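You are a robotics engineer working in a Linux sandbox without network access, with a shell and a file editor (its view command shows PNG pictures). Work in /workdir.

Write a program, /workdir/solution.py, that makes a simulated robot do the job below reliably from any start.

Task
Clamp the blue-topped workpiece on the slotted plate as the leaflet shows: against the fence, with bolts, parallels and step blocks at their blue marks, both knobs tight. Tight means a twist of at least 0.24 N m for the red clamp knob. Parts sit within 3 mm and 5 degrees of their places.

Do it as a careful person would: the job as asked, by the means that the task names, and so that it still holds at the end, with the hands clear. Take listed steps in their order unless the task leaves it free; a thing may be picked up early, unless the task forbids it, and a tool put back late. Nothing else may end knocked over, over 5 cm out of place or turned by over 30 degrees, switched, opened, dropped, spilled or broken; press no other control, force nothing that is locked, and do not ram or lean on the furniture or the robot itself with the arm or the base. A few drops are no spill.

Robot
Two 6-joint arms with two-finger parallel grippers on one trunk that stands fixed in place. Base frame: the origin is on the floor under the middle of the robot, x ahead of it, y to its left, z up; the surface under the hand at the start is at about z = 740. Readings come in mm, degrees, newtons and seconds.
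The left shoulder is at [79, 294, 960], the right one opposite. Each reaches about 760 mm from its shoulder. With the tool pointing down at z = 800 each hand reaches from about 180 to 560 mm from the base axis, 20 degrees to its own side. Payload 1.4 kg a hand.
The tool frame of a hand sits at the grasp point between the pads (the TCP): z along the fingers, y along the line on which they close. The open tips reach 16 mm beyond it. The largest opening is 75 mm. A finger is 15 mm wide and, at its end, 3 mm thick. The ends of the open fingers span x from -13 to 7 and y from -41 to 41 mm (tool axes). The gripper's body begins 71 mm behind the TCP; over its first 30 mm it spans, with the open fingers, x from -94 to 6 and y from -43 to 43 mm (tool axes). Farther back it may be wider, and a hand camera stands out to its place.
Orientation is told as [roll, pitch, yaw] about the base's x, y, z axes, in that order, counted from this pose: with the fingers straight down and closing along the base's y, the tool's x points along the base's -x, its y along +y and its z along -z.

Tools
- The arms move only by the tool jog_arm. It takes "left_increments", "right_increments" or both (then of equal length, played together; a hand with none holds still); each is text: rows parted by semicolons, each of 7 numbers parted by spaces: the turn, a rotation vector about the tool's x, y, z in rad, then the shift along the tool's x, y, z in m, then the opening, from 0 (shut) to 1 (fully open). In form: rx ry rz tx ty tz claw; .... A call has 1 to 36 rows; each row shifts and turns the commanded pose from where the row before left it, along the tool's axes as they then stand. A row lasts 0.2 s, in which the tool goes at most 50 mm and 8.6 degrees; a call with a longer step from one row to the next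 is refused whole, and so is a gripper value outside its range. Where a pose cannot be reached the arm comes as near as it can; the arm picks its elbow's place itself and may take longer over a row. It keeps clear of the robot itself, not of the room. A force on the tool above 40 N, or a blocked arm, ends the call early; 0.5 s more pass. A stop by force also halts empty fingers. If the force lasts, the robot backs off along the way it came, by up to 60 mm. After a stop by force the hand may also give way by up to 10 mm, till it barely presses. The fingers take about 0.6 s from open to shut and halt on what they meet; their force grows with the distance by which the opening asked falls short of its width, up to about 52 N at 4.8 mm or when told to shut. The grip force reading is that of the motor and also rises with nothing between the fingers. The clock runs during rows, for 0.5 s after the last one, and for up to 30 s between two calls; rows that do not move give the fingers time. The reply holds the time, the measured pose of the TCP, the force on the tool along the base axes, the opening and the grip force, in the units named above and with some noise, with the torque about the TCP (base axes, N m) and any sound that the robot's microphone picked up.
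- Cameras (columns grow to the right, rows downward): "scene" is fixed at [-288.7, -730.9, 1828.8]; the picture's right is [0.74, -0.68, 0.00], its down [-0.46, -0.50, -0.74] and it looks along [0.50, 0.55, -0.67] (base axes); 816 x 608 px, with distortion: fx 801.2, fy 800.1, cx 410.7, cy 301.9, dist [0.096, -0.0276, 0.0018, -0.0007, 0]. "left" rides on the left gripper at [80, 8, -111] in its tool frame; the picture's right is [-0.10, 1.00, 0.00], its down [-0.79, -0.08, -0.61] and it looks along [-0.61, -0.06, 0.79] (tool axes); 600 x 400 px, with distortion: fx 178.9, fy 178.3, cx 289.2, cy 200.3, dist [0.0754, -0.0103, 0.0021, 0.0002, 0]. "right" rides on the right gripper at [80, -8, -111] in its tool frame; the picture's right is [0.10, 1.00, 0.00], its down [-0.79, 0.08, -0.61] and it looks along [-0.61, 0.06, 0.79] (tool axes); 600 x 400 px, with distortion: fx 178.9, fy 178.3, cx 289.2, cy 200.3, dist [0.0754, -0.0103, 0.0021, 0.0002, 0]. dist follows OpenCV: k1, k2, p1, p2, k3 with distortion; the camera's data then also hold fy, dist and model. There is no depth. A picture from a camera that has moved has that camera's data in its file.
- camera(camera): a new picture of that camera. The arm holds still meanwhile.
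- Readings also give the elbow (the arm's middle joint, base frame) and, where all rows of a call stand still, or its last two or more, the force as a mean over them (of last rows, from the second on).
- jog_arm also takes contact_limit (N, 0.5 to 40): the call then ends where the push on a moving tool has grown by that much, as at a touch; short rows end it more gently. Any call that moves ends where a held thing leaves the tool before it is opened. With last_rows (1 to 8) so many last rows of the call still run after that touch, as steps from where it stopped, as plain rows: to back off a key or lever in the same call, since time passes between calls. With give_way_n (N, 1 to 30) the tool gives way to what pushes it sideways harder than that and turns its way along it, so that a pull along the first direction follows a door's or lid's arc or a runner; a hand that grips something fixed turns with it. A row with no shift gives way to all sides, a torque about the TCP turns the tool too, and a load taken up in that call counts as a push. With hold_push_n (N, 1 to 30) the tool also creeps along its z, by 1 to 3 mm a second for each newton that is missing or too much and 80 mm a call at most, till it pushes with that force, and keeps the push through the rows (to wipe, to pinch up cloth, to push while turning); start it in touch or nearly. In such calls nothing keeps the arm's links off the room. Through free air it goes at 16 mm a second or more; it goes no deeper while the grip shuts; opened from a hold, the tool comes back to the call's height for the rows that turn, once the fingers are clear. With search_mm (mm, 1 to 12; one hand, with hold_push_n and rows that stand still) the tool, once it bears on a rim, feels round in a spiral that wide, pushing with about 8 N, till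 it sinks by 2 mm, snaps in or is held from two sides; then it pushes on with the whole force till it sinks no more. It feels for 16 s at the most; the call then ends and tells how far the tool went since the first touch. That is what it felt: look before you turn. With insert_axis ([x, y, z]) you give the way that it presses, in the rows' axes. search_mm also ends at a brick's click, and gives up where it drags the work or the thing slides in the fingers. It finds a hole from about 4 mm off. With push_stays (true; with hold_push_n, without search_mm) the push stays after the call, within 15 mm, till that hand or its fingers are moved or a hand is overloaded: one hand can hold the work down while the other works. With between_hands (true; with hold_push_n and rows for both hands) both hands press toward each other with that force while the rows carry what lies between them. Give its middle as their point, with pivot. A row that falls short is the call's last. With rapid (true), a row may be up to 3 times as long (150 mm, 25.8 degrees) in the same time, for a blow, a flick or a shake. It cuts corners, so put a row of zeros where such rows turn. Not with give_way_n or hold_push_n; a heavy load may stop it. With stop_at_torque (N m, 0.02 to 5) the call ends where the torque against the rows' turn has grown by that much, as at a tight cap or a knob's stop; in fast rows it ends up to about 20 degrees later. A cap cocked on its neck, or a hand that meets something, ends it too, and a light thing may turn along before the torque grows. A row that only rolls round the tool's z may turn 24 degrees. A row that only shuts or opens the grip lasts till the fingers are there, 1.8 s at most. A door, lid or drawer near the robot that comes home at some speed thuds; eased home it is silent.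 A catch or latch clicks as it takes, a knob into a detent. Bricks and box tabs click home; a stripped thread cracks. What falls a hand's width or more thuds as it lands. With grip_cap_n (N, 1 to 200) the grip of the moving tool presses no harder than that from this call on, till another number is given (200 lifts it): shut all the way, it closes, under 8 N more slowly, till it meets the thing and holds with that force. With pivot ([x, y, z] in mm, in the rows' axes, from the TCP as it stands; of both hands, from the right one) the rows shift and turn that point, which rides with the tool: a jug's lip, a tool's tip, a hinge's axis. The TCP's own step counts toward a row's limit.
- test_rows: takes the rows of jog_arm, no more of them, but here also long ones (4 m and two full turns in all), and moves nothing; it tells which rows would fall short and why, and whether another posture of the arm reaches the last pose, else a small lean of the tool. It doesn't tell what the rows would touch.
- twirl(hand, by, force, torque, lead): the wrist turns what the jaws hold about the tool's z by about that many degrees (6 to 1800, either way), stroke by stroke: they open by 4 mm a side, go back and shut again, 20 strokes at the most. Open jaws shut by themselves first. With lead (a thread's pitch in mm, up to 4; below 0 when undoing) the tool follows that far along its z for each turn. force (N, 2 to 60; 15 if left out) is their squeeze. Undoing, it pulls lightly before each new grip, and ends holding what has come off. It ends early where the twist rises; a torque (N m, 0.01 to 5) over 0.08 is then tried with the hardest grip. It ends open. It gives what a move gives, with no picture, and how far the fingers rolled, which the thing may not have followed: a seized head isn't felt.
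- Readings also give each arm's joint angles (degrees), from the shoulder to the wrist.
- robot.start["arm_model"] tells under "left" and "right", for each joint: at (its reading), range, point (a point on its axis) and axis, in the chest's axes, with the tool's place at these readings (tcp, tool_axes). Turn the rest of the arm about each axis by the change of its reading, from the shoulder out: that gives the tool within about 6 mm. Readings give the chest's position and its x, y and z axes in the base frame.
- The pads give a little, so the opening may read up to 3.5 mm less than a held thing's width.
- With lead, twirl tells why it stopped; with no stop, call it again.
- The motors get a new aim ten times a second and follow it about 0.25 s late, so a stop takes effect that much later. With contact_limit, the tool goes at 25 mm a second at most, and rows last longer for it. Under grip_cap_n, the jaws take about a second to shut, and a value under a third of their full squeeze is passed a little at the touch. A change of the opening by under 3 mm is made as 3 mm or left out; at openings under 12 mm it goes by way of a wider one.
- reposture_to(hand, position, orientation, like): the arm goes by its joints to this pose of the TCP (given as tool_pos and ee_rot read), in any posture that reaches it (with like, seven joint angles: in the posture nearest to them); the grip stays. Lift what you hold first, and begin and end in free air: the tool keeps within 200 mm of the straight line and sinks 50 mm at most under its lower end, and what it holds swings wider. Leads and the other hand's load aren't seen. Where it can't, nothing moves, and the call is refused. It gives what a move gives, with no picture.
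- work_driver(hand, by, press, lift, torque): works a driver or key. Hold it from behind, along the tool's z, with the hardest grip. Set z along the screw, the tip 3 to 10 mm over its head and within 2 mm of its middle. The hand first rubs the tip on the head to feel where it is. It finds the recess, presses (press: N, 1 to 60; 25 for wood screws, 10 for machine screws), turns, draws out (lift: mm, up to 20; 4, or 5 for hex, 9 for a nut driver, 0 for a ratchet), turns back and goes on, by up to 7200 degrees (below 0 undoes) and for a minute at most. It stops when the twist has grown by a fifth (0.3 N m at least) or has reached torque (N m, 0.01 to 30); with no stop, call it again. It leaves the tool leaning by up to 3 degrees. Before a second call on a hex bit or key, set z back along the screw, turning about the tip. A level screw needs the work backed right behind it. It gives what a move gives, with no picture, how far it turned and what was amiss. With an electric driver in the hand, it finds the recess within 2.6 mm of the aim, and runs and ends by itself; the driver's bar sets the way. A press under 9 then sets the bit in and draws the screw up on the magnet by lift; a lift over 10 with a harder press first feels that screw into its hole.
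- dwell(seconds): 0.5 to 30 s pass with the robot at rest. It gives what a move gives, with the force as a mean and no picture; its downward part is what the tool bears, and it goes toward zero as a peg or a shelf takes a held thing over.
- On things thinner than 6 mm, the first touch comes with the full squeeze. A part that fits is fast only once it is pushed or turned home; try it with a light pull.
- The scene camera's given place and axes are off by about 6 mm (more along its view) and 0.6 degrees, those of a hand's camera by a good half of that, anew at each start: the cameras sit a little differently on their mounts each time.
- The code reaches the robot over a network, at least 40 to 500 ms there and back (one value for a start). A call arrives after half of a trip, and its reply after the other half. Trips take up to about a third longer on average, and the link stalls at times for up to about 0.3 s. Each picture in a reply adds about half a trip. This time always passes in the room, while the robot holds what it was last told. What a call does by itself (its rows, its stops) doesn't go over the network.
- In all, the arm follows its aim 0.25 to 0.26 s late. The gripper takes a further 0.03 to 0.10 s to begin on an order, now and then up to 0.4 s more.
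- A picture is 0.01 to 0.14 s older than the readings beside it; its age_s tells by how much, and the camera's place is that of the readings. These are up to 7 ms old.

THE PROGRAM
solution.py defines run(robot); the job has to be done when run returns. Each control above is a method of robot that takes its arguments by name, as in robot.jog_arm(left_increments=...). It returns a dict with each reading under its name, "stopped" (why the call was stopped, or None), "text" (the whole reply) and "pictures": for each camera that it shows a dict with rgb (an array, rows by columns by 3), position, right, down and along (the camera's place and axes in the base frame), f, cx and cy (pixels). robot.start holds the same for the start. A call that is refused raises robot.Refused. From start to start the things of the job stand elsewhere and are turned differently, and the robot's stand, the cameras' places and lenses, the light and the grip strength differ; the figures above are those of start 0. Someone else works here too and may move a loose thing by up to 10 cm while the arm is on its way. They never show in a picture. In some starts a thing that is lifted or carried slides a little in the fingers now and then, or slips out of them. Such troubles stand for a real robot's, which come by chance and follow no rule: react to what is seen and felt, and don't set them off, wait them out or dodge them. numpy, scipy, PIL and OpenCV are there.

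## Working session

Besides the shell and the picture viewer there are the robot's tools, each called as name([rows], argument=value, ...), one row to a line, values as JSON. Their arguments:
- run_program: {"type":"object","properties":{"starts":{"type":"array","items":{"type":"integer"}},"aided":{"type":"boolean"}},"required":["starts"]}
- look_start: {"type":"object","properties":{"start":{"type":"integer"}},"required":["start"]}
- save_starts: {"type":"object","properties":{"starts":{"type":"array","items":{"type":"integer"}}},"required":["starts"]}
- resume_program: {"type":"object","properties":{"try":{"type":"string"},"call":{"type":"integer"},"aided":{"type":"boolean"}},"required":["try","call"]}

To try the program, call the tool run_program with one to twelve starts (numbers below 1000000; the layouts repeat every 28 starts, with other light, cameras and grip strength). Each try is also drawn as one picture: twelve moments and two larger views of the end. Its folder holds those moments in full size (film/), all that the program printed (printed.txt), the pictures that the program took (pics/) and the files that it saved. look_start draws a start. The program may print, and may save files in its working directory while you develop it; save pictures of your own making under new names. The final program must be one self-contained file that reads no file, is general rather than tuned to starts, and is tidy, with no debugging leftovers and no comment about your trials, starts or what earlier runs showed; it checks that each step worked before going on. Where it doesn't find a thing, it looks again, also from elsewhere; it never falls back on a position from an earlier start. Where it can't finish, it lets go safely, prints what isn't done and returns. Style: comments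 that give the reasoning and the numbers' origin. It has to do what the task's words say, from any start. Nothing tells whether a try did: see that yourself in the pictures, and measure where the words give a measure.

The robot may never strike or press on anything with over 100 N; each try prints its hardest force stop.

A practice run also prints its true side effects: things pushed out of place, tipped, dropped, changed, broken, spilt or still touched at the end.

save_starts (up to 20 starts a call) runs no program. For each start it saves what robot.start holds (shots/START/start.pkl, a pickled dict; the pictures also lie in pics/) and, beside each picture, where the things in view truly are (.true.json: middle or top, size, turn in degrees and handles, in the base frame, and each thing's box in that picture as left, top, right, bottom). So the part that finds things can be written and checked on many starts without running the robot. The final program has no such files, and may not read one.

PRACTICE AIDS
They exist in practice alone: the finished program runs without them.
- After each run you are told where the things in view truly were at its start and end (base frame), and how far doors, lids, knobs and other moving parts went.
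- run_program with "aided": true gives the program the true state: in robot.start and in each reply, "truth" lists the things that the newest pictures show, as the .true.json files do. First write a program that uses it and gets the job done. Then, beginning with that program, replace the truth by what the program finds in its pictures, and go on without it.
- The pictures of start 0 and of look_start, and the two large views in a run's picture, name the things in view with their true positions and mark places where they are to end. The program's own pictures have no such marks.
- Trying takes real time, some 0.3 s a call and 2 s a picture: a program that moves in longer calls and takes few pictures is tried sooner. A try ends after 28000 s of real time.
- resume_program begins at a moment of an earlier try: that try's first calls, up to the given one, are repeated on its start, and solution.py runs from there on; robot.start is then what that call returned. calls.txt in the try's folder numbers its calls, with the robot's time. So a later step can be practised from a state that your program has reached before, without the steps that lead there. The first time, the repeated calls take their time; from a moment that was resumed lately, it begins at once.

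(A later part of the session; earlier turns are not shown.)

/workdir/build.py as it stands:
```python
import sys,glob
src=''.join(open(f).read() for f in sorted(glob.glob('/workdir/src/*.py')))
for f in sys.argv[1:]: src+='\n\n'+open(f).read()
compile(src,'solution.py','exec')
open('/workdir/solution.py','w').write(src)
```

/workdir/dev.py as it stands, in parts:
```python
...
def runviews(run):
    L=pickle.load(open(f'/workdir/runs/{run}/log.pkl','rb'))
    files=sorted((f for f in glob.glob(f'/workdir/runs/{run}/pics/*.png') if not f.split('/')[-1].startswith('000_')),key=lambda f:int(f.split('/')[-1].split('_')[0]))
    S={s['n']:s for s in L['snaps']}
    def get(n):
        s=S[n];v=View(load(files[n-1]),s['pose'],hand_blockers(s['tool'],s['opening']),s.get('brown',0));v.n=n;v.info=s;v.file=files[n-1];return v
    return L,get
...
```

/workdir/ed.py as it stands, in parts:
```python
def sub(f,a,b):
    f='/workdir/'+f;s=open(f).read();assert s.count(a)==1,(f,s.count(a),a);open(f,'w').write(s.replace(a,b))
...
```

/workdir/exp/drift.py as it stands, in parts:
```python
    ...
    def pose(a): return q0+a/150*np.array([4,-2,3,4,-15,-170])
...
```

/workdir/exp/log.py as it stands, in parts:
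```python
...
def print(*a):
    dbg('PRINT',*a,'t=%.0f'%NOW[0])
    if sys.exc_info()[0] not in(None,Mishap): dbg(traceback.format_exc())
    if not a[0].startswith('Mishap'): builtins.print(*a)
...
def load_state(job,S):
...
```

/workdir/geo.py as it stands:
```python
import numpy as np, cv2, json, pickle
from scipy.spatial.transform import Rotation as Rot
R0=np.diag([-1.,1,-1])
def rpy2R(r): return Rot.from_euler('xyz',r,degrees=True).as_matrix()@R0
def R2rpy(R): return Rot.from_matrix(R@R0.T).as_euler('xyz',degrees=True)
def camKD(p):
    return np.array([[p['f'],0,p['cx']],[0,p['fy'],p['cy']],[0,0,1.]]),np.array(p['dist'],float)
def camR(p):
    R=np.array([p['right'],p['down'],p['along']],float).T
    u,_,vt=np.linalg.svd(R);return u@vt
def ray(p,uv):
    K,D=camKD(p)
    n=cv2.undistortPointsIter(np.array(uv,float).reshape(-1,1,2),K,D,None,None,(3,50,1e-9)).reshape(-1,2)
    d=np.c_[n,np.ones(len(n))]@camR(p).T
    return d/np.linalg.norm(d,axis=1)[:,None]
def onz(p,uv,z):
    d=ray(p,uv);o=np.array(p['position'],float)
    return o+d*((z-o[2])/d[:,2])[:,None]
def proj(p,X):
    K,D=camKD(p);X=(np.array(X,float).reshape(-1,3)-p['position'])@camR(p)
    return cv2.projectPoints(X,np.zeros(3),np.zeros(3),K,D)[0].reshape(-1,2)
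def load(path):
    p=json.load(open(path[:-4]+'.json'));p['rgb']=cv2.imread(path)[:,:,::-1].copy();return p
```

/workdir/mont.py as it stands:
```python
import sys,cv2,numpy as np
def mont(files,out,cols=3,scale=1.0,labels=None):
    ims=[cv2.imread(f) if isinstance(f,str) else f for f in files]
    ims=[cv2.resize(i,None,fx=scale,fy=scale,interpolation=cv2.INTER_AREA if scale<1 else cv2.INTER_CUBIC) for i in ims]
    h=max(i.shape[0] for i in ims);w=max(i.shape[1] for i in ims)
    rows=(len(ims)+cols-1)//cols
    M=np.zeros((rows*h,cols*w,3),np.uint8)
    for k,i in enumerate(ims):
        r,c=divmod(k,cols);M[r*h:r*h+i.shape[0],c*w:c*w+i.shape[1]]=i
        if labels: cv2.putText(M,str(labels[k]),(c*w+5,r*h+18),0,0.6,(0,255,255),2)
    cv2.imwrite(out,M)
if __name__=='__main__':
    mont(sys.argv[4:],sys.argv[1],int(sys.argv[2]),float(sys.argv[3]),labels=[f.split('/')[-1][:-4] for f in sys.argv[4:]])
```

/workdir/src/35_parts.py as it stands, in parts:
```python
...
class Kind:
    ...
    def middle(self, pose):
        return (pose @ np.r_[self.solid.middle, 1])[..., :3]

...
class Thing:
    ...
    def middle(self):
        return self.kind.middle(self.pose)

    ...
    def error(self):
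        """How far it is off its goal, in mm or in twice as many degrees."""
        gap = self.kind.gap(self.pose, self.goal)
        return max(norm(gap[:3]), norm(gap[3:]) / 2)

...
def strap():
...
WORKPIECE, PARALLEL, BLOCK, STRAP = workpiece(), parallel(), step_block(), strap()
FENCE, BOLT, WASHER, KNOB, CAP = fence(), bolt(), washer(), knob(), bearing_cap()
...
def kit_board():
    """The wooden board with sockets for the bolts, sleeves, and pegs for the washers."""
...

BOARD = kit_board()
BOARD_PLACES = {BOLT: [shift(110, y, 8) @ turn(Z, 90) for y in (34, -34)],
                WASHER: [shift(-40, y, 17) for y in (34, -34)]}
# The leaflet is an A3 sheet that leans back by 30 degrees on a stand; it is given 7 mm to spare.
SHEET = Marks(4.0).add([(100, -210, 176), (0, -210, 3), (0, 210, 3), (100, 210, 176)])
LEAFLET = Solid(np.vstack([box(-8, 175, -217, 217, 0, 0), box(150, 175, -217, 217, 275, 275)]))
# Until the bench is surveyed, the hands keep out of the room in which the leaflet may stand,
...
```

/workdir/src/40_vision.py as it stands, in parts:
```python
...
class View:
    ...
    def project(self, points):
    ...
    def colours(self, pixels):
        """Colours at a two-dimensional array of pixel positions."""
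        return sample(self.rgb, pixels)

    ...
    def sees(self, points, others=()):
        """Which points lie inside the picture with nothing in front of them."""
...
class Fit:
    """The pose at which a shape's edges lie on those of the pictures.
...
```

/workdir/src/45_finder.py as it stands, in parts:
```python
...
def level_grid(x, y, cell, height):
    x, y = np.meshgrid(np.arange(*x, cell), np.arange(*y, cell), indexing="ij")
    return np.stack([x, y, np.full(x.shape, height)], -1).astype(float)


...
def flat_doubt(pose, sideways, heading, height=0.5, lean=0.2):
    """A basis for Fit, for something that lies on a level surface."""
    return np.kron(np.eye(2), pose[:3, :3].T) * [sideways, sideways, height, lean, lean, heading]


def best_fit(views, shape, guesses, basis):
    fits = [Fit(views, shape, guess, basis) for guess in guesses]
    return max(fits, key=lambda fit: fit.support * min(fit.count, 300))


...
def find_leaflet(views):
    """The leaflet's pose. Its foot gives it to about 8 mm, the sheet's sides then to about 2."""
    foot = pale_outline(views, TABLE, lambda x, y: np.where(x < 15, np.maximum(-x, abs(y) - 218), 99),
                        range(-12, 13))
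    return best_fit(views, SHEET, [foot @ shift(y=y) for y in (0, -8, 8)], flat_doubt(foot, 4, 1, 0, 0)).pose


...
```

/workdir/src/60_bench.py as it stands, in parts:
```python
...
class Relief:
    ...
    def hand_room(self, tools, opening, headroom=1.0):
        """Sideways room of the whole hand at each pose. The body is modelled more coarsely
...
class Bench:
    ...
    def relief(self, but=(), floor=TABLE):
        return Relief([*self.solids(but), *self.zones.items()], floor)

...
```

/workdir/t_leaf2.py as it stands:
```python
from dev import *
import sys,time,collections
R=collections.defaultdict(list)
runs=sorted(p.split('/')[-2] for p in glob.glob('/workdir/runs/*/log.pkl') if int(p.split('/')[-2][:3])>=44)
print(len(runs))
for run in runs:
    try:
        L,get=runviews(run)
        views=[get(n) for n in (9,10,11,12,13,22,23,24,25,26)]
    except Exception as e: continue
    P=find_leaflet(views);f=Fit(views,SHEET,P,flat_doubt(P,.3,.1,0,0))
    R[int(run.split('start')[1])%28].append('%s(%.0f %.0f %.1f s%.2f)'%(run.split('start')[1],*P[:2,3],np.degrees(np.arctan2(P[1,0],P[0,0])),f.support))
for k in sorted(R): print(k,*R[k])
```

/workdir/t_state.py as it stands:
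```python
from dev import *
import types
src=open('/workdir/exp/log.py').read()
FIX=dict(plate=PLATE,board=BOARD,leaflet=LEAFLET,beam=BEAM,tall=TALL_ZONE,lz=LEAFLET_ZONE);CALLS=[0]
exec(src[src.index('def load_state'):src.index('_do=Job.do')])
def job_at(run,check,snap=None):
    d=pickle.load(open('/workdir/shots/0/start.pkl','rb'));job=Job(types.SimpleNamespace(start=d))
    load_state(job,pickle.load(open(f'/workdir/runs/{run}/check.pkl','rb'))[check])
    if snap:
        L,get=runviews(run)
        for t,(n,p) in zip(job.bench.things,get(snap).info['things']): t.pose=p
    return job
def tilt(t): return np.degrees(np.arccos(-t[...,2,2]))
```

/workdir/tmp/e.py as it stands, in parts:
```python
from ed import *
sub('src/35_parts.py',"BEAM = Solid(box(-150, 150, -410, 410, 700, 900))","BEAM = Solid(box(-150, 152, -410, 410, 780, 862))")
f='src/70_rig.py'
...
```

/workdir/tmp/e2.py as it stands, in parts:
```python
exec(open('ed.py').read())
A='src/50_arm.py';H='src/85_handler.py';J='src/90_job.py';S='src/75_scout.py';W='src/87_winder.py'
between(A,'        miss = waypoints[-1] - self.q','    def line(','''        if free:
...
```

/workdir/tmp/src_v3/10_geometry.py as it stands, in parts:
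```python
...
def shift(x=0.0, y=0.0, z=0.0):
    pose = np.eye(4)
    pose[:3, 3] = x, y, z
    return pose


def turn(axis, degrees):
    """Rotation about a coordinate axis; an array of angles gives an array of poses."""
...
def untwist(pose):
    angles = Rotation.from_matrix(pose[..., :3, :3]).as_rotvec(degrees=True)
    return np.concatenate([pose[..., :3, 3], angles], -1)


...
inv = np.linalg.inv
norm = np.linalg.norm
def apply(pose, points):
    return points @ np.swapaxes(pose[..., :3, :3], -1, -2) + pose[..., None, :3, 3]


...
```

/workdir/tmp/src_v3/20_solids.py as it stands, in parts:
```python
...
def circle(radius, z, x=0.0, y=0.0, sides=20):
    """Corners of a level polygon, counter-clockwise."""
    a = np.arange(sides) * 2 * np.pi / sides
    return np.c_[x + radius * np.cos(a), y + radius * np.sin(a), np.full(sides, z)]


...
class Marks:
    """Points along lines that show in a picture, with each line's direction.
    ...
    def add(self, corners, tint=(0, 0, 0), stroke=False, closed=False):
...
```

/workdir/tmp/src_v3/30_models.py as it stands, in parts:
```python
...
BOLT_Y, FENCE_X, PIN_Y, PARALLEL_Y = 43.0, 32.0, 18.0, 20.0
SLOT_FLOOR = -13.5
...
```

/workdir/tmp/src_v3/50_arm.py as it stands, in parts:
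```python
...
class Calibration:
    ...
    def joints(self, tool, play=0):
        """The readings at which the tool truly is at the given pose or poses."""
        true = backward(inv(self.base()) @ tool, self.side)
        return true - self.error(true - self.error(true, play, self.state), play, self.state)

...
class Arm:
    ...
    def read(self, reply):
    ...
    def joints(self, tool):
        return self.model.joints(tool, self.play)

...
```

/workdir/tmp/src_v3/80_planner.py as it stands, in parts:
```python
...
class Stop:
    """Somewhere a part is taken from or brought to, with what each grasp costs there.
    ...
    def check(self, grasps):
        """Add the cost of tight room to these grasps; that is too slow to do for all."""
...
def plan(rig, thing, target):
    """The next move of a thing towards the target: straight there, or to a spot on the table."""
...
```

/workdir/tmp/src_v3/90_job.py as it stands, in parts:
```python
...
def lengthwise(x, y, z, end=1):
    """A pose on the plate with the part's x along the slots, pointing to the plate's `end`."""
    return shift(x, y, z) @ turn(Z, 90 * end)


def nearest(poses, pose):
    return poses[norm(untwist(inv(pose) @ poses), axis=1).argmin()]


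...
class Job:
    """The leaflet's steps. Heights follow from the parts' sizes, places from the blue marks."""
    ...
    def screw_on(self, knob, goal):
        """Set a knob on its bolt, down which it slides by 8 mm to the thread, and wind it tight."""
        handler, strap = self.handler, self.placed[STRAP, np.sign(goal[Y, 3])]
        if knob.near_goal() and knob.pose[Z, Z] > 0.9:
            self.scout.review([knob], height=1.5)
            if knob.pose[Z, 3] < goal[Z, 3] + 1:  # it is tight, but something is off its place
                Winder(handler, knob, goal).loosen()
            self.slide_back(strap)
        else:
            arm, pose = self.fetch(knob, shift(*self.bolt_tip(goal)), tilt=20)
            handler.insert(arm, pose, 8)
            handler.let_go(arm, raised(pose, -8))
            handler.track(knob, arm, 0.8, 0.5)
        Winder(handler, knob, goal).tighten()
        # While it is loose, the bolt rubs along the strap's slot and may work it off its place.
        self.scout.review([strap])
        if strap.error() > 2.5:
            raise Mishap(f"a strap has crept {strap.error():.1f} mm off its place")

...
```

```bash
cd /workdir; export OMP_NUM_THREADS=1; cat > t_leaf3.py <<'E'
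from dev import *
ims=[]
for run in ['063_start452']+[glob.glob(f'/workdir/runs/*_start{n}/log.pkl')[-1].split('/')[-2] for n in (342,356,338)]:
    L,get=runviews(run)
    views=[get(n) for n in (9,10,11,12,13,22,23,24,25,26)]
    P=find_leaflet(views)
    g=level_grid((-30,200),(-250,250),0.8,0)
    pts=apply(P@shift(z=3)@turn(Y,-60),g)
    tot=np.zeros(g.shape);w=np.zeros(g.shape[:2])+1e-9
    for v in views:
        s=v.sees(pts.reshape(-1,3)).reshape(w.shape)*(200/norm(pts-v.eye,axis=-1))**6*(((v.eye-pts)@(P@turn(Y,-60))[:3,2])>30)
        tot+=s[...,None]*v.colours(v.project(pts));w+=s
    im=(tot/w[...,None]).astype('u1')[::-1,::-1,::-1].copy()
    for y in (-210,210): 
        for r in range(0,im.shape[0],12): cv2.circle(im,(int((250-y)/.8),r),1,(0,255,0),-1)
    ims.append(im)
cv2.imwrite('tmp/a.png',np.vstack([np.hstack(ims[:2]),np.hstack(ims[2:])]))
E
python t_leaf3.py
```

```text
(no output)
```

View /workdir/tmp/a.png

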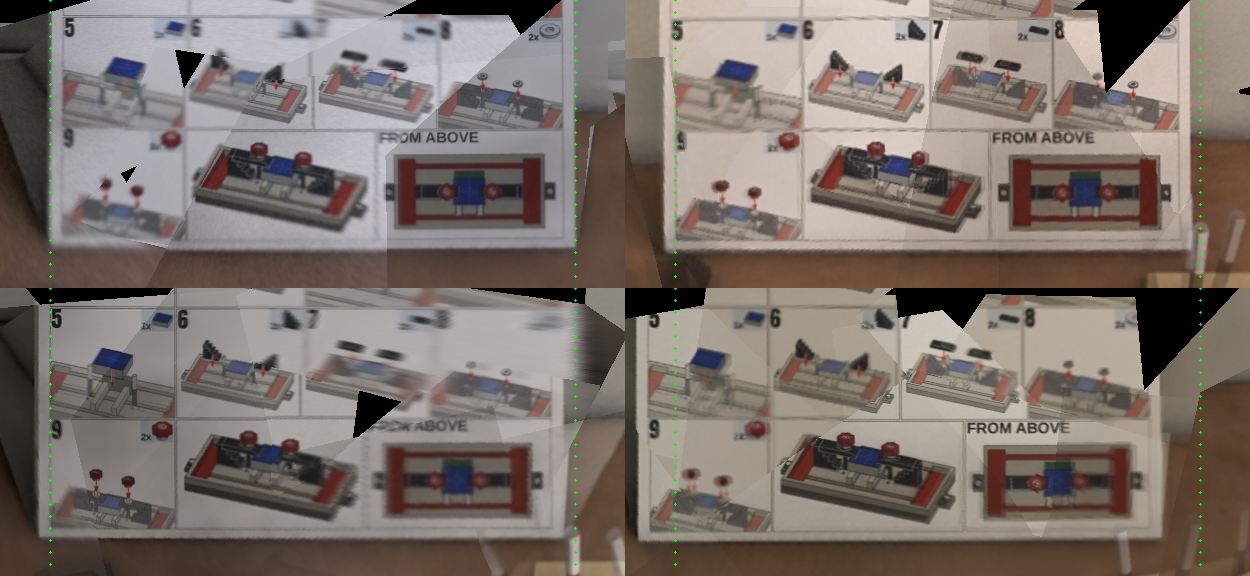

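```bash
cd /workdir; export OMP_NUM_THREADS=1; grep -n "stroke=\|DARK\|BRIGHT\|PALE" src/3*.py | head; python - <<'E'
from ed import *
sub('src/35_parts.py','''SHEET = Marks(4.0).add([(100, -210, 176), (0, -210, 3), (0, 210, 3), (100, 210, 176)])
''','''SHEET = sheet_marks()
''')
sub('src/35_parts.py','''BOARD = kit_board()
''','''def sheet_marks():
    """The lower part of the leaflet's sheet: its edges, and the lines round its two lowest rows
    of pictures, each from one distance up the sheet to another."""
    def on_sheet(*points):
        return apply(shift(z=3) @ turn(Y, -60), np.pad(np.array(points, float), ((0, 0), (0, 1))))

    marks = Marks(4.0).add(on_sheet((185, -210), (0, -210), (0, 210), (185, 210)))
    for y, low, high in ((201, 9, 185), (100.5, 9, 185), (0, 97, 185), (-51, 9, 97), (-100.5, 97, 185),
                         (-201, 9, 185)):
        marks.add(on_sheet((low, y), (high, y)), tint=(-0.6, -0.6, -0.6), stroke=True)
    return marks


BOARD = kit_board()
''')
sub('src/45_finder.py','''Its foot gives it to about 8 mm, the sheet's sides then to about 2."""''','''Its foot gives the line on which it stands, its print the place on it."""''')
sub('src/45_finder.py','''    return best_fit(views, SHEET, [foot @ shift(y=y) for y in (0, -8, 8)], flat_doubt(foot, 4, 1, 0, 0)).pose
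''','''    guesses = [foot @ shift(y=y) for y in range(-80, 81, 8)]
    return best_fit(views, SHEET, guesses, flat_doubt(foot, 4, 1, 0, 0)).pose
''')
E
python build.py exp/truth.py exp/log.py; sed -i 's/>=44)/>=47)/' t_leaf2.py; time python t_leaf2.py
```

```text
src/30_models.py:99:            marks.add(stroke, blue, stroke=True)
src/35_parts.py:157:        marks.add(line, (0.5, 0.5, 0), stroke=True)
71
0 196(189 33 -1.6 s0.52) 364(189 33 -1.6 s0.52) 392(189 33 -1.6 s0.47) 392(179 72 -1.8 s0.18)
1 197(198 -73 0.1 s0.52) 365(199 -72 0.1 s0.51) 393(199 -72 0.5 s0.49)
2 198(200 -0 -0.1 s0.58) 338(201 -0 0.0 s0.47) 394(200 0 0.1 s0.47)
3 199(195 -63 -1.0 s0.65) 339(194 -63 -1.4 s0.52) 395(195 -64 -1.1 s0.61)
4 172(199 17 1.3 s0.58) 368(198 17 1.1 s0.44) 424(199 17 1.3 s0.58) 452(197 16 1.3 s0.44)
5 201(200 -0 0.1 s0.44) 369(200 0 -0.2 s0.57)
6 174(188 -49 0.0 s0.51) 342(189 -49 -0.1 s0.55)
7 203(190 -27 -0.3 s0.45) 371(189 -27 -0.8 s0.56)
8 204(201 2 -0.5 s0.51) 372(201 2 -0.4 s0.56)
9 177(196 8 -1.9 s0.47) 233(197 9 -1.6 s0.52) 261(196 9 -2.0 s0.56) 289(196 9 -1.5 s0.56) 317(196 9 -1.6 s0.47) 345(197 9 -1.6 s0.50)
10 206(191 -8 2.0 s0.57) 374(192 -9 2.1 s0.52)
11 375(185 -4 -1.3 s0.52)
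12 180(195 -13 -0.5 s0.50) 348(197 -13 -0.7 s0.53)
13 209(202 0 -0.1 s0.59) 377(200 0 0.0 s0.50)
14 378(201 0 -0.4 s0.57)
15 379(184 0 -0.1 s0.65) 407(185 1 -0.3 s0.54)
16 184(179 -1 0.0 s0.53) 352(179 -0 0.3 s0.56)
17 213(201 0 0.1 s0.52) 409(201 -0 -0.2 s0.59)
18 186(202 0 -0.0 s0.49) 354(202 1 -0.5 s0.47)
19 215(201 0 -0.0 s0.58) 243(201 1 -0.3 s0.45) 271(201 -0 0.1 s0.48) 299(201 -0 0.2 s0.51) 327(201 -0 0.1 s0.59) 355(201 -0 0.0 s0.53) 383(201 -0 0.1 s0.52)
20 188(188 8 0.7 s0.62) 188(123 127 -1.4 s0.11) 356(188 8 0.9 s0.54)
21 189(203 -0 -0.2 s0.55) 385(202 0 -0.3 s0.55)
22 386(187 -87 2.7 s0.57)
23 163(202 0 -0.2 s0.54) 359(202 0 -0.2 s0.51)
24 164(157 -34 -4.5 s0.57) 388(157 -34 -4.6 s0.51)
25 193(202 34 0.3 s0.49) 361(202 35 0.1 s0.41)
26 194(181 14 -1.7 s0.52) 362(181 14 -1.8 s0.46)
27 223(201 1 -0.0 s0.58) 391(200 0 -0.3 s0.48) 419(200 0 -0.2 s0.44)
real	2m5.775s
user	2m5.094s
sys	0m0.628s
```

```bash
cd /workdir; export OMP_NUM_THREADS=1; sed -n '/^def save_state/,/^_do=Job.do/p' exp/log.py; python - <<'E'
import pickle,glob
for p in sorted(glob.glob('/workdir/runs/05[2-9]*/check.pkl'))[:3]+['/workdir/runs/061_start424/check.pkl']:
    print(p,list(pickle.load(open(p,'rb')))[:4])
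E
```

```text
def save_state(job,name):
    b=job.bench
    CHECK[name]=dict(call=CALLS[0],n=_n[0],arms=[dict({k:v for k,v in vars(a).items() if k in('q','play','command','lead','bias','claw','brown','width')},state=a.model.state,cov=a.model.covariance) for a in job.rig.arms],
      things=[t.pose for t in b.things],placed={(k.name,e):b.things.index(t) for (k,e),t in job.placed.items()},litter=np.packbits(b.litter),fixtures={FIXN[s]:p for s,p in b.fixtures.items() if s in FIXN},zones={FIXN[s]:p for s,p in b.zones.items() if s in FIXN})
    CHECK[name]=pickle.loads(pickle.dumps(CHECK[name]));pickle.dump(CHECK,open('check.pkl','wb'))
def load_state(job,S):
    b=job.bench;K={k.name:k for k in Bench.PARTS}
    for a,s in zip(job.rig.arms,S['arms']):
        a.model.state=s.pop('state');a.model.covariance=s.pop('cov');vars(a).update(s)
    for t,p in zip(b.things,S['things']): t.pose=p
    job.placed.update({(K[k],e):b.things[i] for (k,e),i in S['placed'].items()})
    b.litter=np.unpackbits(S['litter'])[:b.litter.size].reshape(b.litter.shape)>0
    b.fixtures={FIX[k]:p for k,p in S['fixtures'].items()};b.zones={FIX[k]:p for k,p in S['zones'].items()};b.begun=True;CALLS[0]=S['call']
    for k,e,g,_ in job.steps():
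        if (k,e) not in job.placed: break
        job.placed[k,e].goal=g;job.placed[k,e].last_known=job.placed[k,e].pose
_do=Job.do
/workdir/runs/052_start338/check.pkl ['bolt1', 'last', 'bolt-1', 'fence0']
/workdir/runs/052_start339/check.pkl ['bolt1', 'last', 'bolt-1', 'fence0']
/workdir/runs/052_start342/check.pkl ['bolt1', 'last', 'bolt-1', 'fence0']
/workdir/runs/061_start424/check.pkl ['surveyed']
```

```bash
cd /workdir; export OMP_NUM_THREADS=1; cat > t_leaf4.py <<'E'
from t_state import *
import sys
d=pickle.load(open('/workdir/shots/0/start.pkl','rb'))
done=set()
runs=sorted((p.split('/')[-2] for p in glob.glob('/workdir/runs/*/check.pkl') if int(p.split('/')[-2][:3])>=47),reverse=True)
for run in runs:
    lay=int(run.split('start')[1])%28
    if lay in done: continue
    C=pickle.load(open(f'/workdir/runs/{run}/check.pkl','rb'))
    key='located' if 'located' in C else 'bolt1' if 'bolt1' in C else None
    if key is None: continue
    try:
        L,get=runviews(run);views=[get(n) for n in (9,10,11,12,13,22,23,24,25,26)]
    except Exception: continue
    S=C[key];job=Job(types.SimpleNamespace(start=d));b=job.bench
    S['litter']=np.packbits(b.litter);load_state(job,S)
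    P=find_leaflet(views)
    if Fit(views,SHEET,P,flat_doubt(P,.3,.1,0,0)).support<0.3: continue
    done.add(lay);b.fixtures[LEAFLET]=P;rig=job.rig
    out=[]
    for t in b.things:
        if t.pose is None or t in job.placed.values(): continue
        loc=apply(inv(P),t.middle[None])[0]
        if loc[0]>-25 and abs(loc[1])<330:
            goal={BOLT:lengthwise(0,43,SLOT_FLOOR),FENCE:lengthwise(FENCE_X,0,-10),PARALLEL:lengthwise(-12,20,0),WORKPIECE:lengthwise(0,0,16),BLOCK:lengthwise(0,78,0),STRAP:lengthwise(0,55,36),WASHER:shift(0,43,46),KNOB:shift(0,43,50)}[t.kind]
            p0=t.pose;r=[]
            for dy in (0,-5*np.sign(loc[1])):
                t.pose=shift(y=dy)@p0
                try:
                    m=plan(rig,t,Stop(rig,t.kind,goal@t.kind.symmetry,b.relief([t]),tilt=30));T=m.start@inv(m.hold)
                    r.append('%.1f tilt%.0f sk%.0f room%d'%(m.cost,tilt(T),norm(untwist(inv(nearest(t.pose@t.kind.symmetry,m.start))@m.start)[3:]),b.relief([t]).hand_room(T[None],m.width+7,.7)[0]))
                except Mishap: r.append('NONE')
            t.pose=p0
            out.append((t.kind.name,loc[:2].round(0).tolist(),r))
    print(lay,run,out,flush=True)
E
time python t_leaf4.py
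```

```text
4 063_start452 [('step block', [110.0, 263.0], ['9.6 tilt52 sk0 room3', '12.7 tilt52 sk12 room0'])]
27 059_start419 []
3 056_start395 [('strap', [-22.0, 304.0], ['3.9 tilt23 sk0 room20', '3.9 tilt23 sk0 room20'])]
2 056_start394 [('step block', [5.0, 290.0], ['4.6 tilt23 sk0 room20', '4.7 tilt23 sk0 room12'])]
1 056_start393 [('step block', [23.0, 300.0], ['5.5 tilt38 sk0 room20', '5.5 tilt38 sk0 room20'])]
0 056_start392 [('step block', [50.0, 274.0], ['7.2 tilt37 sk0 room7', '7.2 tilt37 sk0 room7'])]
24 056_start388 [('step block', [69.0, 315.0], ['5.7 tilt30 sk0 room20', '5.7 tilt30 sk0 room20'])]
22 056_start386 []
21 056_start385 [('step block', [-13.0, 260.0], ['7.3 tilt45 sk0 room20', '7.5 tilt45 sk0 room12'])]
17 055_start409 [('step block', [20.0, 260.0], ['5.8 tilt38 sk0 room5', '6.1 tilt38 sk0 room3'])]
15 055_start407 [('step block', [38.0, 259.0], ['5.3 tilt37 sk0 room3', '5.4 tilt37 sk0 room7'])]
19 053_start383 [('step block', [67.0, 256.0], ['10.7 tilt60 sk24 room20', '10.7 tilt60 sk24 room20'])]
14 053_start378 []
13 053_start377 [('strap', [6.0, 276.0], ['4.3 tilt0 sk0 room7', '4.4 tilt0 sk0 room7'])]
11 053_start375 [('step block', [26.0, 277.0], ['5.9 tilt30 sk0 room7', '6.1 tilt30 sk0 room3'])]
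10 053_start374 []
8 053_start372 []
7 053_start371 [('step block', [-9.0, 266.0], ['5.2 tilt23 sk0 room7', '5.2 tilt23 sk0 room7'])]
5 053_start369 []
26 052_start362 [('fence', [17.0, -329.0], ['1.5 tilt8 sk0 room20', '1.5 tilt8 sk0 room20'])]
25 052_start361 [('bolt', [-19.0, -295.0], ['4.3 tilt38 sk0 room20', '4.3 tilt38 sk0 room20'])]
23 052_start359 [('step block', [63.0, 268.0], ['7.2 tilt52 sk0 room20', '7.4 tilt52 sk0 room7'])]
20 052_start356 [('step block', [25.0, 283.0], ['2.7 tilt7 sk0 room20', '2.7 tilt7 sk0 room20'])]
18 052_start354 [('step block', [-19.0, 306.0], ['6.3 tilt37 sk0 room20', '6.3 tilt45 sk0 room20'])]
16 052_start352 [('step block', [36.0, 273.0], ['8.2 tilt52 sk0 room20', '8.2 tilt52 sk0 room20'])]
12 052_start348 [('step block', [-24.0, 271.0], ['6.1 tilt37 sk0 room20', '6.1 tilt37 sk0 room20'])]
9 052_start345 [('step block', [58.0, 277.0], ['10.6 tilt60 sk24 room20', '10.7 tilt60 sk12 room20'])]
6 052_start342 [('step block', [48.0, 319.0], ['7.1 tilt53 sk0 room20', '7.2 tilt53 sk0 room20']), ('strap', [-13.0, 285.0], ['NONE', 'NONE'])]
real	1m8.431s
user	1m7.088s
sys	0m1.309s
```

```bash
cd /workdir; export OMP_NUM_THREADS=1; cat > t_452d.py <<'E'
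from t_state import *
d=pickle.load(open('/workdir/shots/0/start.pkl','rb'))
def get_job(run,key):
    C=pickle.load(open(f'/workdir/runs/{run}/check.pkl','rb'));L,get=runviews(run);views=[get(n) for n in (9,10,11,12,13,22,23,24,25,26)]
    S=C[key];job=Job(types.SimpleNamespace(start=d));b=job.bench
    S['litter']=np.packbits(b.litter);load_state(job,S);b.fixtures[LEAFLET]=find_leaflet(views);return job
def show(job,t,goal):
    b=job.bench
    try:
        m=plan(job.rig,t,Stop(job.rig,t.kind,goal@t.kind.symmetry,b.relief([t]),tilt=30));T=m.start@inv(m.hold)
        return '%.1f tilt%.0f sk%.0f room%d elbow%.0f'%(m.cost,tilt(T),norm(untwist(inv(nearest(t.pose@t.kind.symmetry,m.start))@m.start)[3:]),b.relief([t]).hand_room(T[None],m.width+7,.7)[0],m.arm.joints(T)[2])
    except Mishap: return 'NONE'
job=get_job('052_start342','bolt1');b=job.bench
for t in b.things:
    if t.kind in (BLOCK,PARALLEL): t.pose=None
for t in b.things:
    if t.kind is STRAP: print(t.middle.round(),show(job,t,lengthwise(0,55,36)))
job=get_job('063_start452','located');b=job.bench
t=max((t for t in b.things if t.kind is BLOCK),key=lambda t:norm(t.middle));p0=t.pose
for dx in (-5,0,6):
    for dy in (5,0,-4,-8,-12):
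        t.pose=shift(dx,dy)@p0;print(dx,dy,show(job,t,lengthwise(0,78,0)))
E
time python t_452d.py
```

```text
[176. 236. -31.] NONE
[ 47. 332. -26.] 2.9 tilt22 sk0 room20 elbow68
-5 5 8.2 tilt52 sk0 room3 elbow66
-5 0 9.6 tilt52 sk0 room3 elbow73
-5 -4 12.6 tilt52 sk0 room0 elbow76
-5 -8 16.4 tilt52 sk12 room3 elbow64
-5 -12 15.7 tilt52 sk24 room0 elbow42
0 5 8.2 tilt52 sk0 room3 elbow64
0 0 9.6 tilt52 sk0 room3 elbow71
0 -4 12.6 tilt52 sk0 room0 elbow73
0 -8 16.4 tilt52 sk12 room3 elbow61
0 -12 16.1 tilt60 sk24 room0 elbow46
6 5 8.2 tilt52 sk0 room3 elbow60
6 0 9.6 tilt52 sk0 room3 elbow68
6 -4 12.6 tilt52 sk0 room0 elbow71
6 -8 16.4 tilt52 sk12 room3 elbow58
6 -12 16.7 tilt60 sk24 room0 elbow41
real	0m16.854s
user	0m16.158s
sys	0m0.539s
```

```bash
cd /workdir; export OMP_NUM_THREADS=1; cat > t_452e.py <<'E'
exec(open('t_452d.py').read().split("job=get_job('052")[0])
for key in pickle.load(open('/workdir/runs/052_start342/check.pkl','rb')):
    if key not in ('bolt1','step block1','strap-1'): continue
    job=get_job('052_start342',key);b=job.bench
    print(key,[(t.kind.name,t.middle.round().tolist()) for t in b.things if t.pose is not None and t.middle[1]>150])
    for t in b.things:
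        if t.kind is STRAP and t not in job.placed.values():
            print(key,t.pose.round(2)[:3].tolist(),show(job,t,lengthwise(0,55,36)))
E
python t_452e.py; grep -E "pick strap|Mishap|PRINT" runs/052_start342/dbg.txt | cut -c1-200; grep -i -E "strap|step block" shots/6/pics/*scene*.true.json | head -3 | cut -c1-100; python - <<'E'
import json,glob
d=json.load(open(glob.glob('/workdir/shots/6/pics/*scene*.true.json')[0]))
for t in (d if isinstance(d,list) else d.get('things',d)):
    if any(k in t['name'] for k in('strap','block','plate','parallel')): print(t['name'],t['centre'],t['yaw'])
E
```

```text
bolt1 [('parallel', [-50.0, 212.0, -23.0]), ('parallel', [84.0, 252.0, -24.0]), ('workpiece', [-130.0, 233.0, -21.0]), ('step block', [237.0, 269.0, -9.0]), ('strap', [176.0, 236.0, -31.0]), ('strap', [47.0, 332.0, -26.0])]
bolt1 [[-0.39, 0.92, -0.0, 176.12], [-0.92, -0.39, 0.0, 235.91], [-0.0, 0.0, 1.0, -36.37]] NONE
bolt1 [[0.02, -1.0, 0.0, 46.86], [1.0, 0.02, -0.0, 332.23], [0.0, 0.0, 1.0, -30.82]] 2.9 tilt22 sk0 room20 elbow68
step block1 [('step block', [237.0, 269.0, -9.0]), ('strap', [176.0, 236.0, -31.0]), ('strap', [47.0, 332.0, -26.0])]
step block1 [[-0.39, 0.92, -0.0, 176.12], [-0.92, -0.39, 0.0, 235.91], [-0.0, 0.0, 1.0, -36.37]] NONE
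step block1 [[0.02, -1.0, 0.0, 46.86], [1.0, 0.02, -0.0, 332.23], [0.0, 0.0, 1.0, -30.82]] 3.0 tilt22 sk0 room20 elbow68
strap-1 [('strap', [176.0, 236.0, -31.0]), ('strap', [47.0, 332.0, -26.0])]
strap-1 [[-0.39, 0.92, -0.0, 176.12], [-0.92, -0.39, 0.0, 235.91], [-0.0, 0.0, 1.0, -36.37]] NONE
strap-1 [[0.02, -1.0, 0.0, 46.86], [1.0, 0.02, -0.0, 332.23], [0.0, 0.0, 1.0, -30.82]] 3.0 tilt22 sk0 room20 elbow68
PRINT Mishap: a parallel is not where it was expected. t=465
 pick strap left cost 8.0 w 70 tilt 45 q [  9.  60.  75.  -2.  78. -11.] hold [   2.    0.   22.  101. -101.  -42.] to (-125.0 -10.0 -30.0 yaw -90.0 tilt 0.0)
 pick strap right cost 1.5 w 24 tilt 0 q [ 43.  44.  96.  37.  90. -50.] hold [  -2.   -0.   17. -180.   -0.   -0.] to (0.0 -54.3 36.0 yaw -90.0 tilt 0.0)
 pick strap left cost 3.2 w 24 tilt 22 q [ -0.  58.  69.  51.  66. -93.] hold [ -0.  -0.  21. 177.   0. -35.] to (0.0 54.0 36.0 yaw 90.0 tilt 0.0)
PRINT The workpiece is clamped. t=2349
{"time_s": 0.0, "things": [{"name": "stop fence", "centre": [509.0, -311.0, 767.0], "size": [56.0, 1
short parallel [450.0, 150.0, 748.0] -137.0
tall step block [641.0, 75.0, 762.0] 173.0
strap clamp [546.0, 270.0, 745.0] 89.0
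short parallel [584.0, 190.0, 748.0] -93.0
tall step block [733.0, 207.0, 762.0] 105.0
strap clamp [671.0, 172.0, 745.0] -113.0
```

```bash
cd /workdir; export OMP_NUM_THREADS=1; cat > t_452e.py <<'E'
exec(open('t_452d.py').read().split("job=get_job('052")[0])
job=get_job('052_start342','strap-1');b=job.bench
t=[t for t in b.things if t.kind is STRAP][0]
for dx,dy in ((0,0),(-5,-2),(3,3),(-3,-6)):
    t.pose=shift(171+dx,234+dy,-30)@turn(Z,-113);print(show(job,t,lengthwise(0,55,36)))
E
python t_452e.py
python - <<'E'
from ed import *
sub('src/90_job.py','if strap.error() > 2.5:','if strap.error() > 2.2:')
E
cat src/87_winder.py
```

```text
9.4 tilt45 sk0 room20 elbow76
9.4 tilt45 sk0 room20 elbow78
9.4 tilt45 sk0 room20 elbow75
9.4 tilt45 sk0 room20 elbow77


# ---------------------------------------------------------------- winding a knob tight

class Winder:
    """Turns a knob stroke by stroke about the place where it has to end.

    The tool's z lies beside the wrist's axis and is read some degrees wrong, so the strokes are
    made with the whole, calibrated arm. A grip that closes along the slot also draws the loose
    bolt back to its mark.
    """

    # In N m over the free-running reading. The first is half as much again as is asked for; a
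    # weak grip slips on the lobes before that, and then a lasting twist of the second will do.
    TIGHT, FIRM = 0.37, 0.28
    OPENING = 48.0  # the lobes span 32 mm
    PITCH = 1.25
    MOST_TURNS = 12  # five take up the play; many more mean that something is wrong

    def __init__(self, handler, knob, goal):
        self.handler, self.knob, self.axis = handler, knob, goal[:3, 3]
        seated = raised(goal, 1.5) @ turn(Z, heading_of(knob.pose))
        relief, options = handler.bench.relief([knob]), []
        for stroke in (180, 135, 90, 45):  # the lobes repeat every 45 degrees
            moves = [about(self.axis, turn(Z, -angle)) for angle in range(45, stroke + 1, 45)]
            for closing, toll in ((Y, 0), (None, 1.5)):
                stop = Stop(handler.rig, KNOB, seated @ KNOB.symmetry, relief, moves, 15, toll, closing)
                move = Move(stop, stop)
                options.append((move.cost + 300 / stroke, stroke, move))
        _, self.stroke, self.move = min(options, key=lambda option: option[0])
        self.arm, self.home = self.move.feasible().arm, self.move.start @ inv(self.move.hold)
        self.idle = {}  # for each angle of the stroke the least torque: the arm's own friction
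        # Friction leads the hand astray by up to 4 mm, and the loose bolt with it, but much the
        # same way in each stroke. So each stroke corrects the next.
        self.marks = np.arange(0, self.stroke + 1, 22.5)
        self.corrections = np.zeros((3, len(self.marks)))
        self.step, self.firm_steps = 22.5, 0

    def tool(self, angle):
        return about(self.axis, turn(Z, -angle)) @ self.home

    def swing(self, start, end, free=False, corrected=False):
        angles = np.linspace(start, end, int(np.ceil(abs(end - start) / 7.5)) + 1)[1:]
        tools = self.tool(angles)
        tools[:, :3, 3] += corrected * np.array([np.interp(angles, self.marks, row)
                                                 for row in self.corrections]).T
        self.arm.follow(self.arm.joints(tools), 40, free)

    def twist_felt(self, angle):
        torque = self.arm.reply[self.arm.name + "_wrist_torque"][Z]
        mark = np.ceil(angle / 45)
        self.idle[mark] = min(self.idle.get(mark, 0.15), max(torque, 0.06))
        return torque - self.idle[mark]

    def wind(self):
        """One stroke; returns whether the knob is tight."""
        angle = 0
        while angle < self.stroke:
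            step = min(self.step, self.stroke - angle)
            self.swing(angle, angle + step, corrected=True)
            angle += step
            felt = self.twist_felt(angle)
            self.firm_steps += felt > self.FIRM
            if felt > self.TIGHT or self.firm_steps > 9:
                return True
            if felt > 0.2:  # it grows by about 0.15 N m in 45 degrees
                self.step = 15
            miss = self.arm.miss(self.tool(angle), Handler.PAD_MIDDLE)[:3]
            self.corrections[:, self.marks == angle] += 0.5 * miss[:, None]
            self.corrections = self.corrections.clip(-4, 4)
        return False

    def let_go(self, turned):
        knob, arm = self.knob, self.arm
        height = max(knob.pose[Z, 3] - self.PITCH * turned / 360, self.axis[Z])
        knob.pose = shift(*self.axis[:2], height) @ turn(Z, heading_of(arm.tool @ self.move.hold))
        arm.relax()
        arm.grip(self.OPENING)

    def leave(self):
        self.handler.lift(self.arm)
        self.handler.scout.review([self.knob], height=1.5)

    def loosen(self):
        """Two turns back set the bolt and the strap free again."""
        self.handler.straddle(self.knob, self.move)
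        for _ in range(720 // self.stroke):
            self.swing(0, self.stroke, free=True)
            self.handler.close(self.knob, self.move)
            self.swing(self.stroke, 0)
            self.let_go(-self.stroke)
        self.leave()

    def tighten(self):
        handler, arm, knob = self.handler, self.arm, self.knob
        handler.straddle(knob, self.move)
        for _ in range(self.MOST_TURNS * 360 // self.stroke):
            arm.settle(self.home, [0.9, 0.7, 2, 1.5, 1.5, 3], handler.PAD_MIDDLE)
            handler.close(knob, self.move)
            tight = self.wind()
            self.let_go(self.stroke)
            if tight:
                return self.leave()
            self.swing(self.stroke, 0, free=True)
            arm.synchronise()
            handler.rig.snap(arm)
        raise Mishap("a knob does not get tight")
```

```bash
cd /workdir; export OMP_NUM_THREADS=1; python build.py; grep -n -i -E "dbg|truth|pickle|hook|open\(" solution.py; cp solution.py tmp/final_v5.py; wc -l solution.py; diff tmp/final_v4.py solution.py; python -c "import ast;ast.parse(open('solution.py').read())"; awk 'length>110' solution.py | head
```

```text
2903 solution.py
628a629,641
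> def sheet_marks():
>     """The lower part of the leaflet's sheet: its edges, and the lines round its two lowest rows
>     of pictures, each from one distance up the sheet to another."""
>     def on_sheet(*points):
>         return apply(shift(z=3) @ turn(Y, -60), np.pad(np.array(points, float), ((0, 0), (0, 1))))
> 
>     marks = Marks(4.0).add(on_sheet((185, -210), (0, -210), (0, 210), (185, 210)))
>     for y, low, high in ((201, 9, 185), (100.5, 9, 185), (0, 97, 185), (-51, 9, 97), (-100.5, 97, 185),
>                          (-201, 9, 185)):
>         marks.add(on_sheet((low, y), (high, y)), tint=(-0.6, -0.6, -0.6), stroke=True)
>     return marks
> 
> 
632,633c645,647
< # The leaflet leans back by 30 degrees on a wedge; it is given 6 mm to spare.
< LEAFLET = Solid(np.vstack([box(-6, 175, -224, 224, 0, 0), box(150, 175, -224, 224, 275, 275)]))
---
> # The leaflet is an A3 sheet that leans back by 30 degrees on a stand; it is given 7 mm to spare.
> SHEET = sheet_marks()
> LEAFLET = Solid(np.vstack([box(-8, 175, -217, 217, 0, 0), box(150, 175, -217, 217, 275, 275)]))
636c650
< LEAFLET_ZONE = Solid(LEAFLET.corners * [1, 1.3, 1] + [175, -20, TABLE])
---
> LEAFLET_ZONE = Solid(LEAFLET.corners * [1, 1.34, 1] + [176, -20, TABLE])
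917,918c931,932
<     """The leaflet's pose, from the foot of its 436 mm wide sheet."""
<     return pale_outline(views, TABLE, lambda x, y: np.where(x < 15, np.maximum(-x, abs(y) - 218), 99),
---
>     """The leaflet's pose. Its foot gives the line on which it stands, its print the place on it."""
>     foot = pale_outline(views, TABLE, lambda x, y: np.where(x < 15, np.maximum(-x, abs(y) - 218), 99),
919a934,935
>     guesses = [foot @ shift(y=y) for y in range(-80, 81, 8)]
>     return best_fit(views, SHEET, guesses, flat_doubt(foot, 4, 1, 0, 0)).pose
2789c2805
<         if strap.error() > 2.5:
---
>         if strap.error() > 2.2:
        return self.near_goal() and self.error() < 8 and abs(self.middle - self.kind.middle(self.goal))[Z] < 2.5
                raise self.halt(f"the {self.name} arm was stopped ({self.reply['stopped'] or 'out of reach'})")
```

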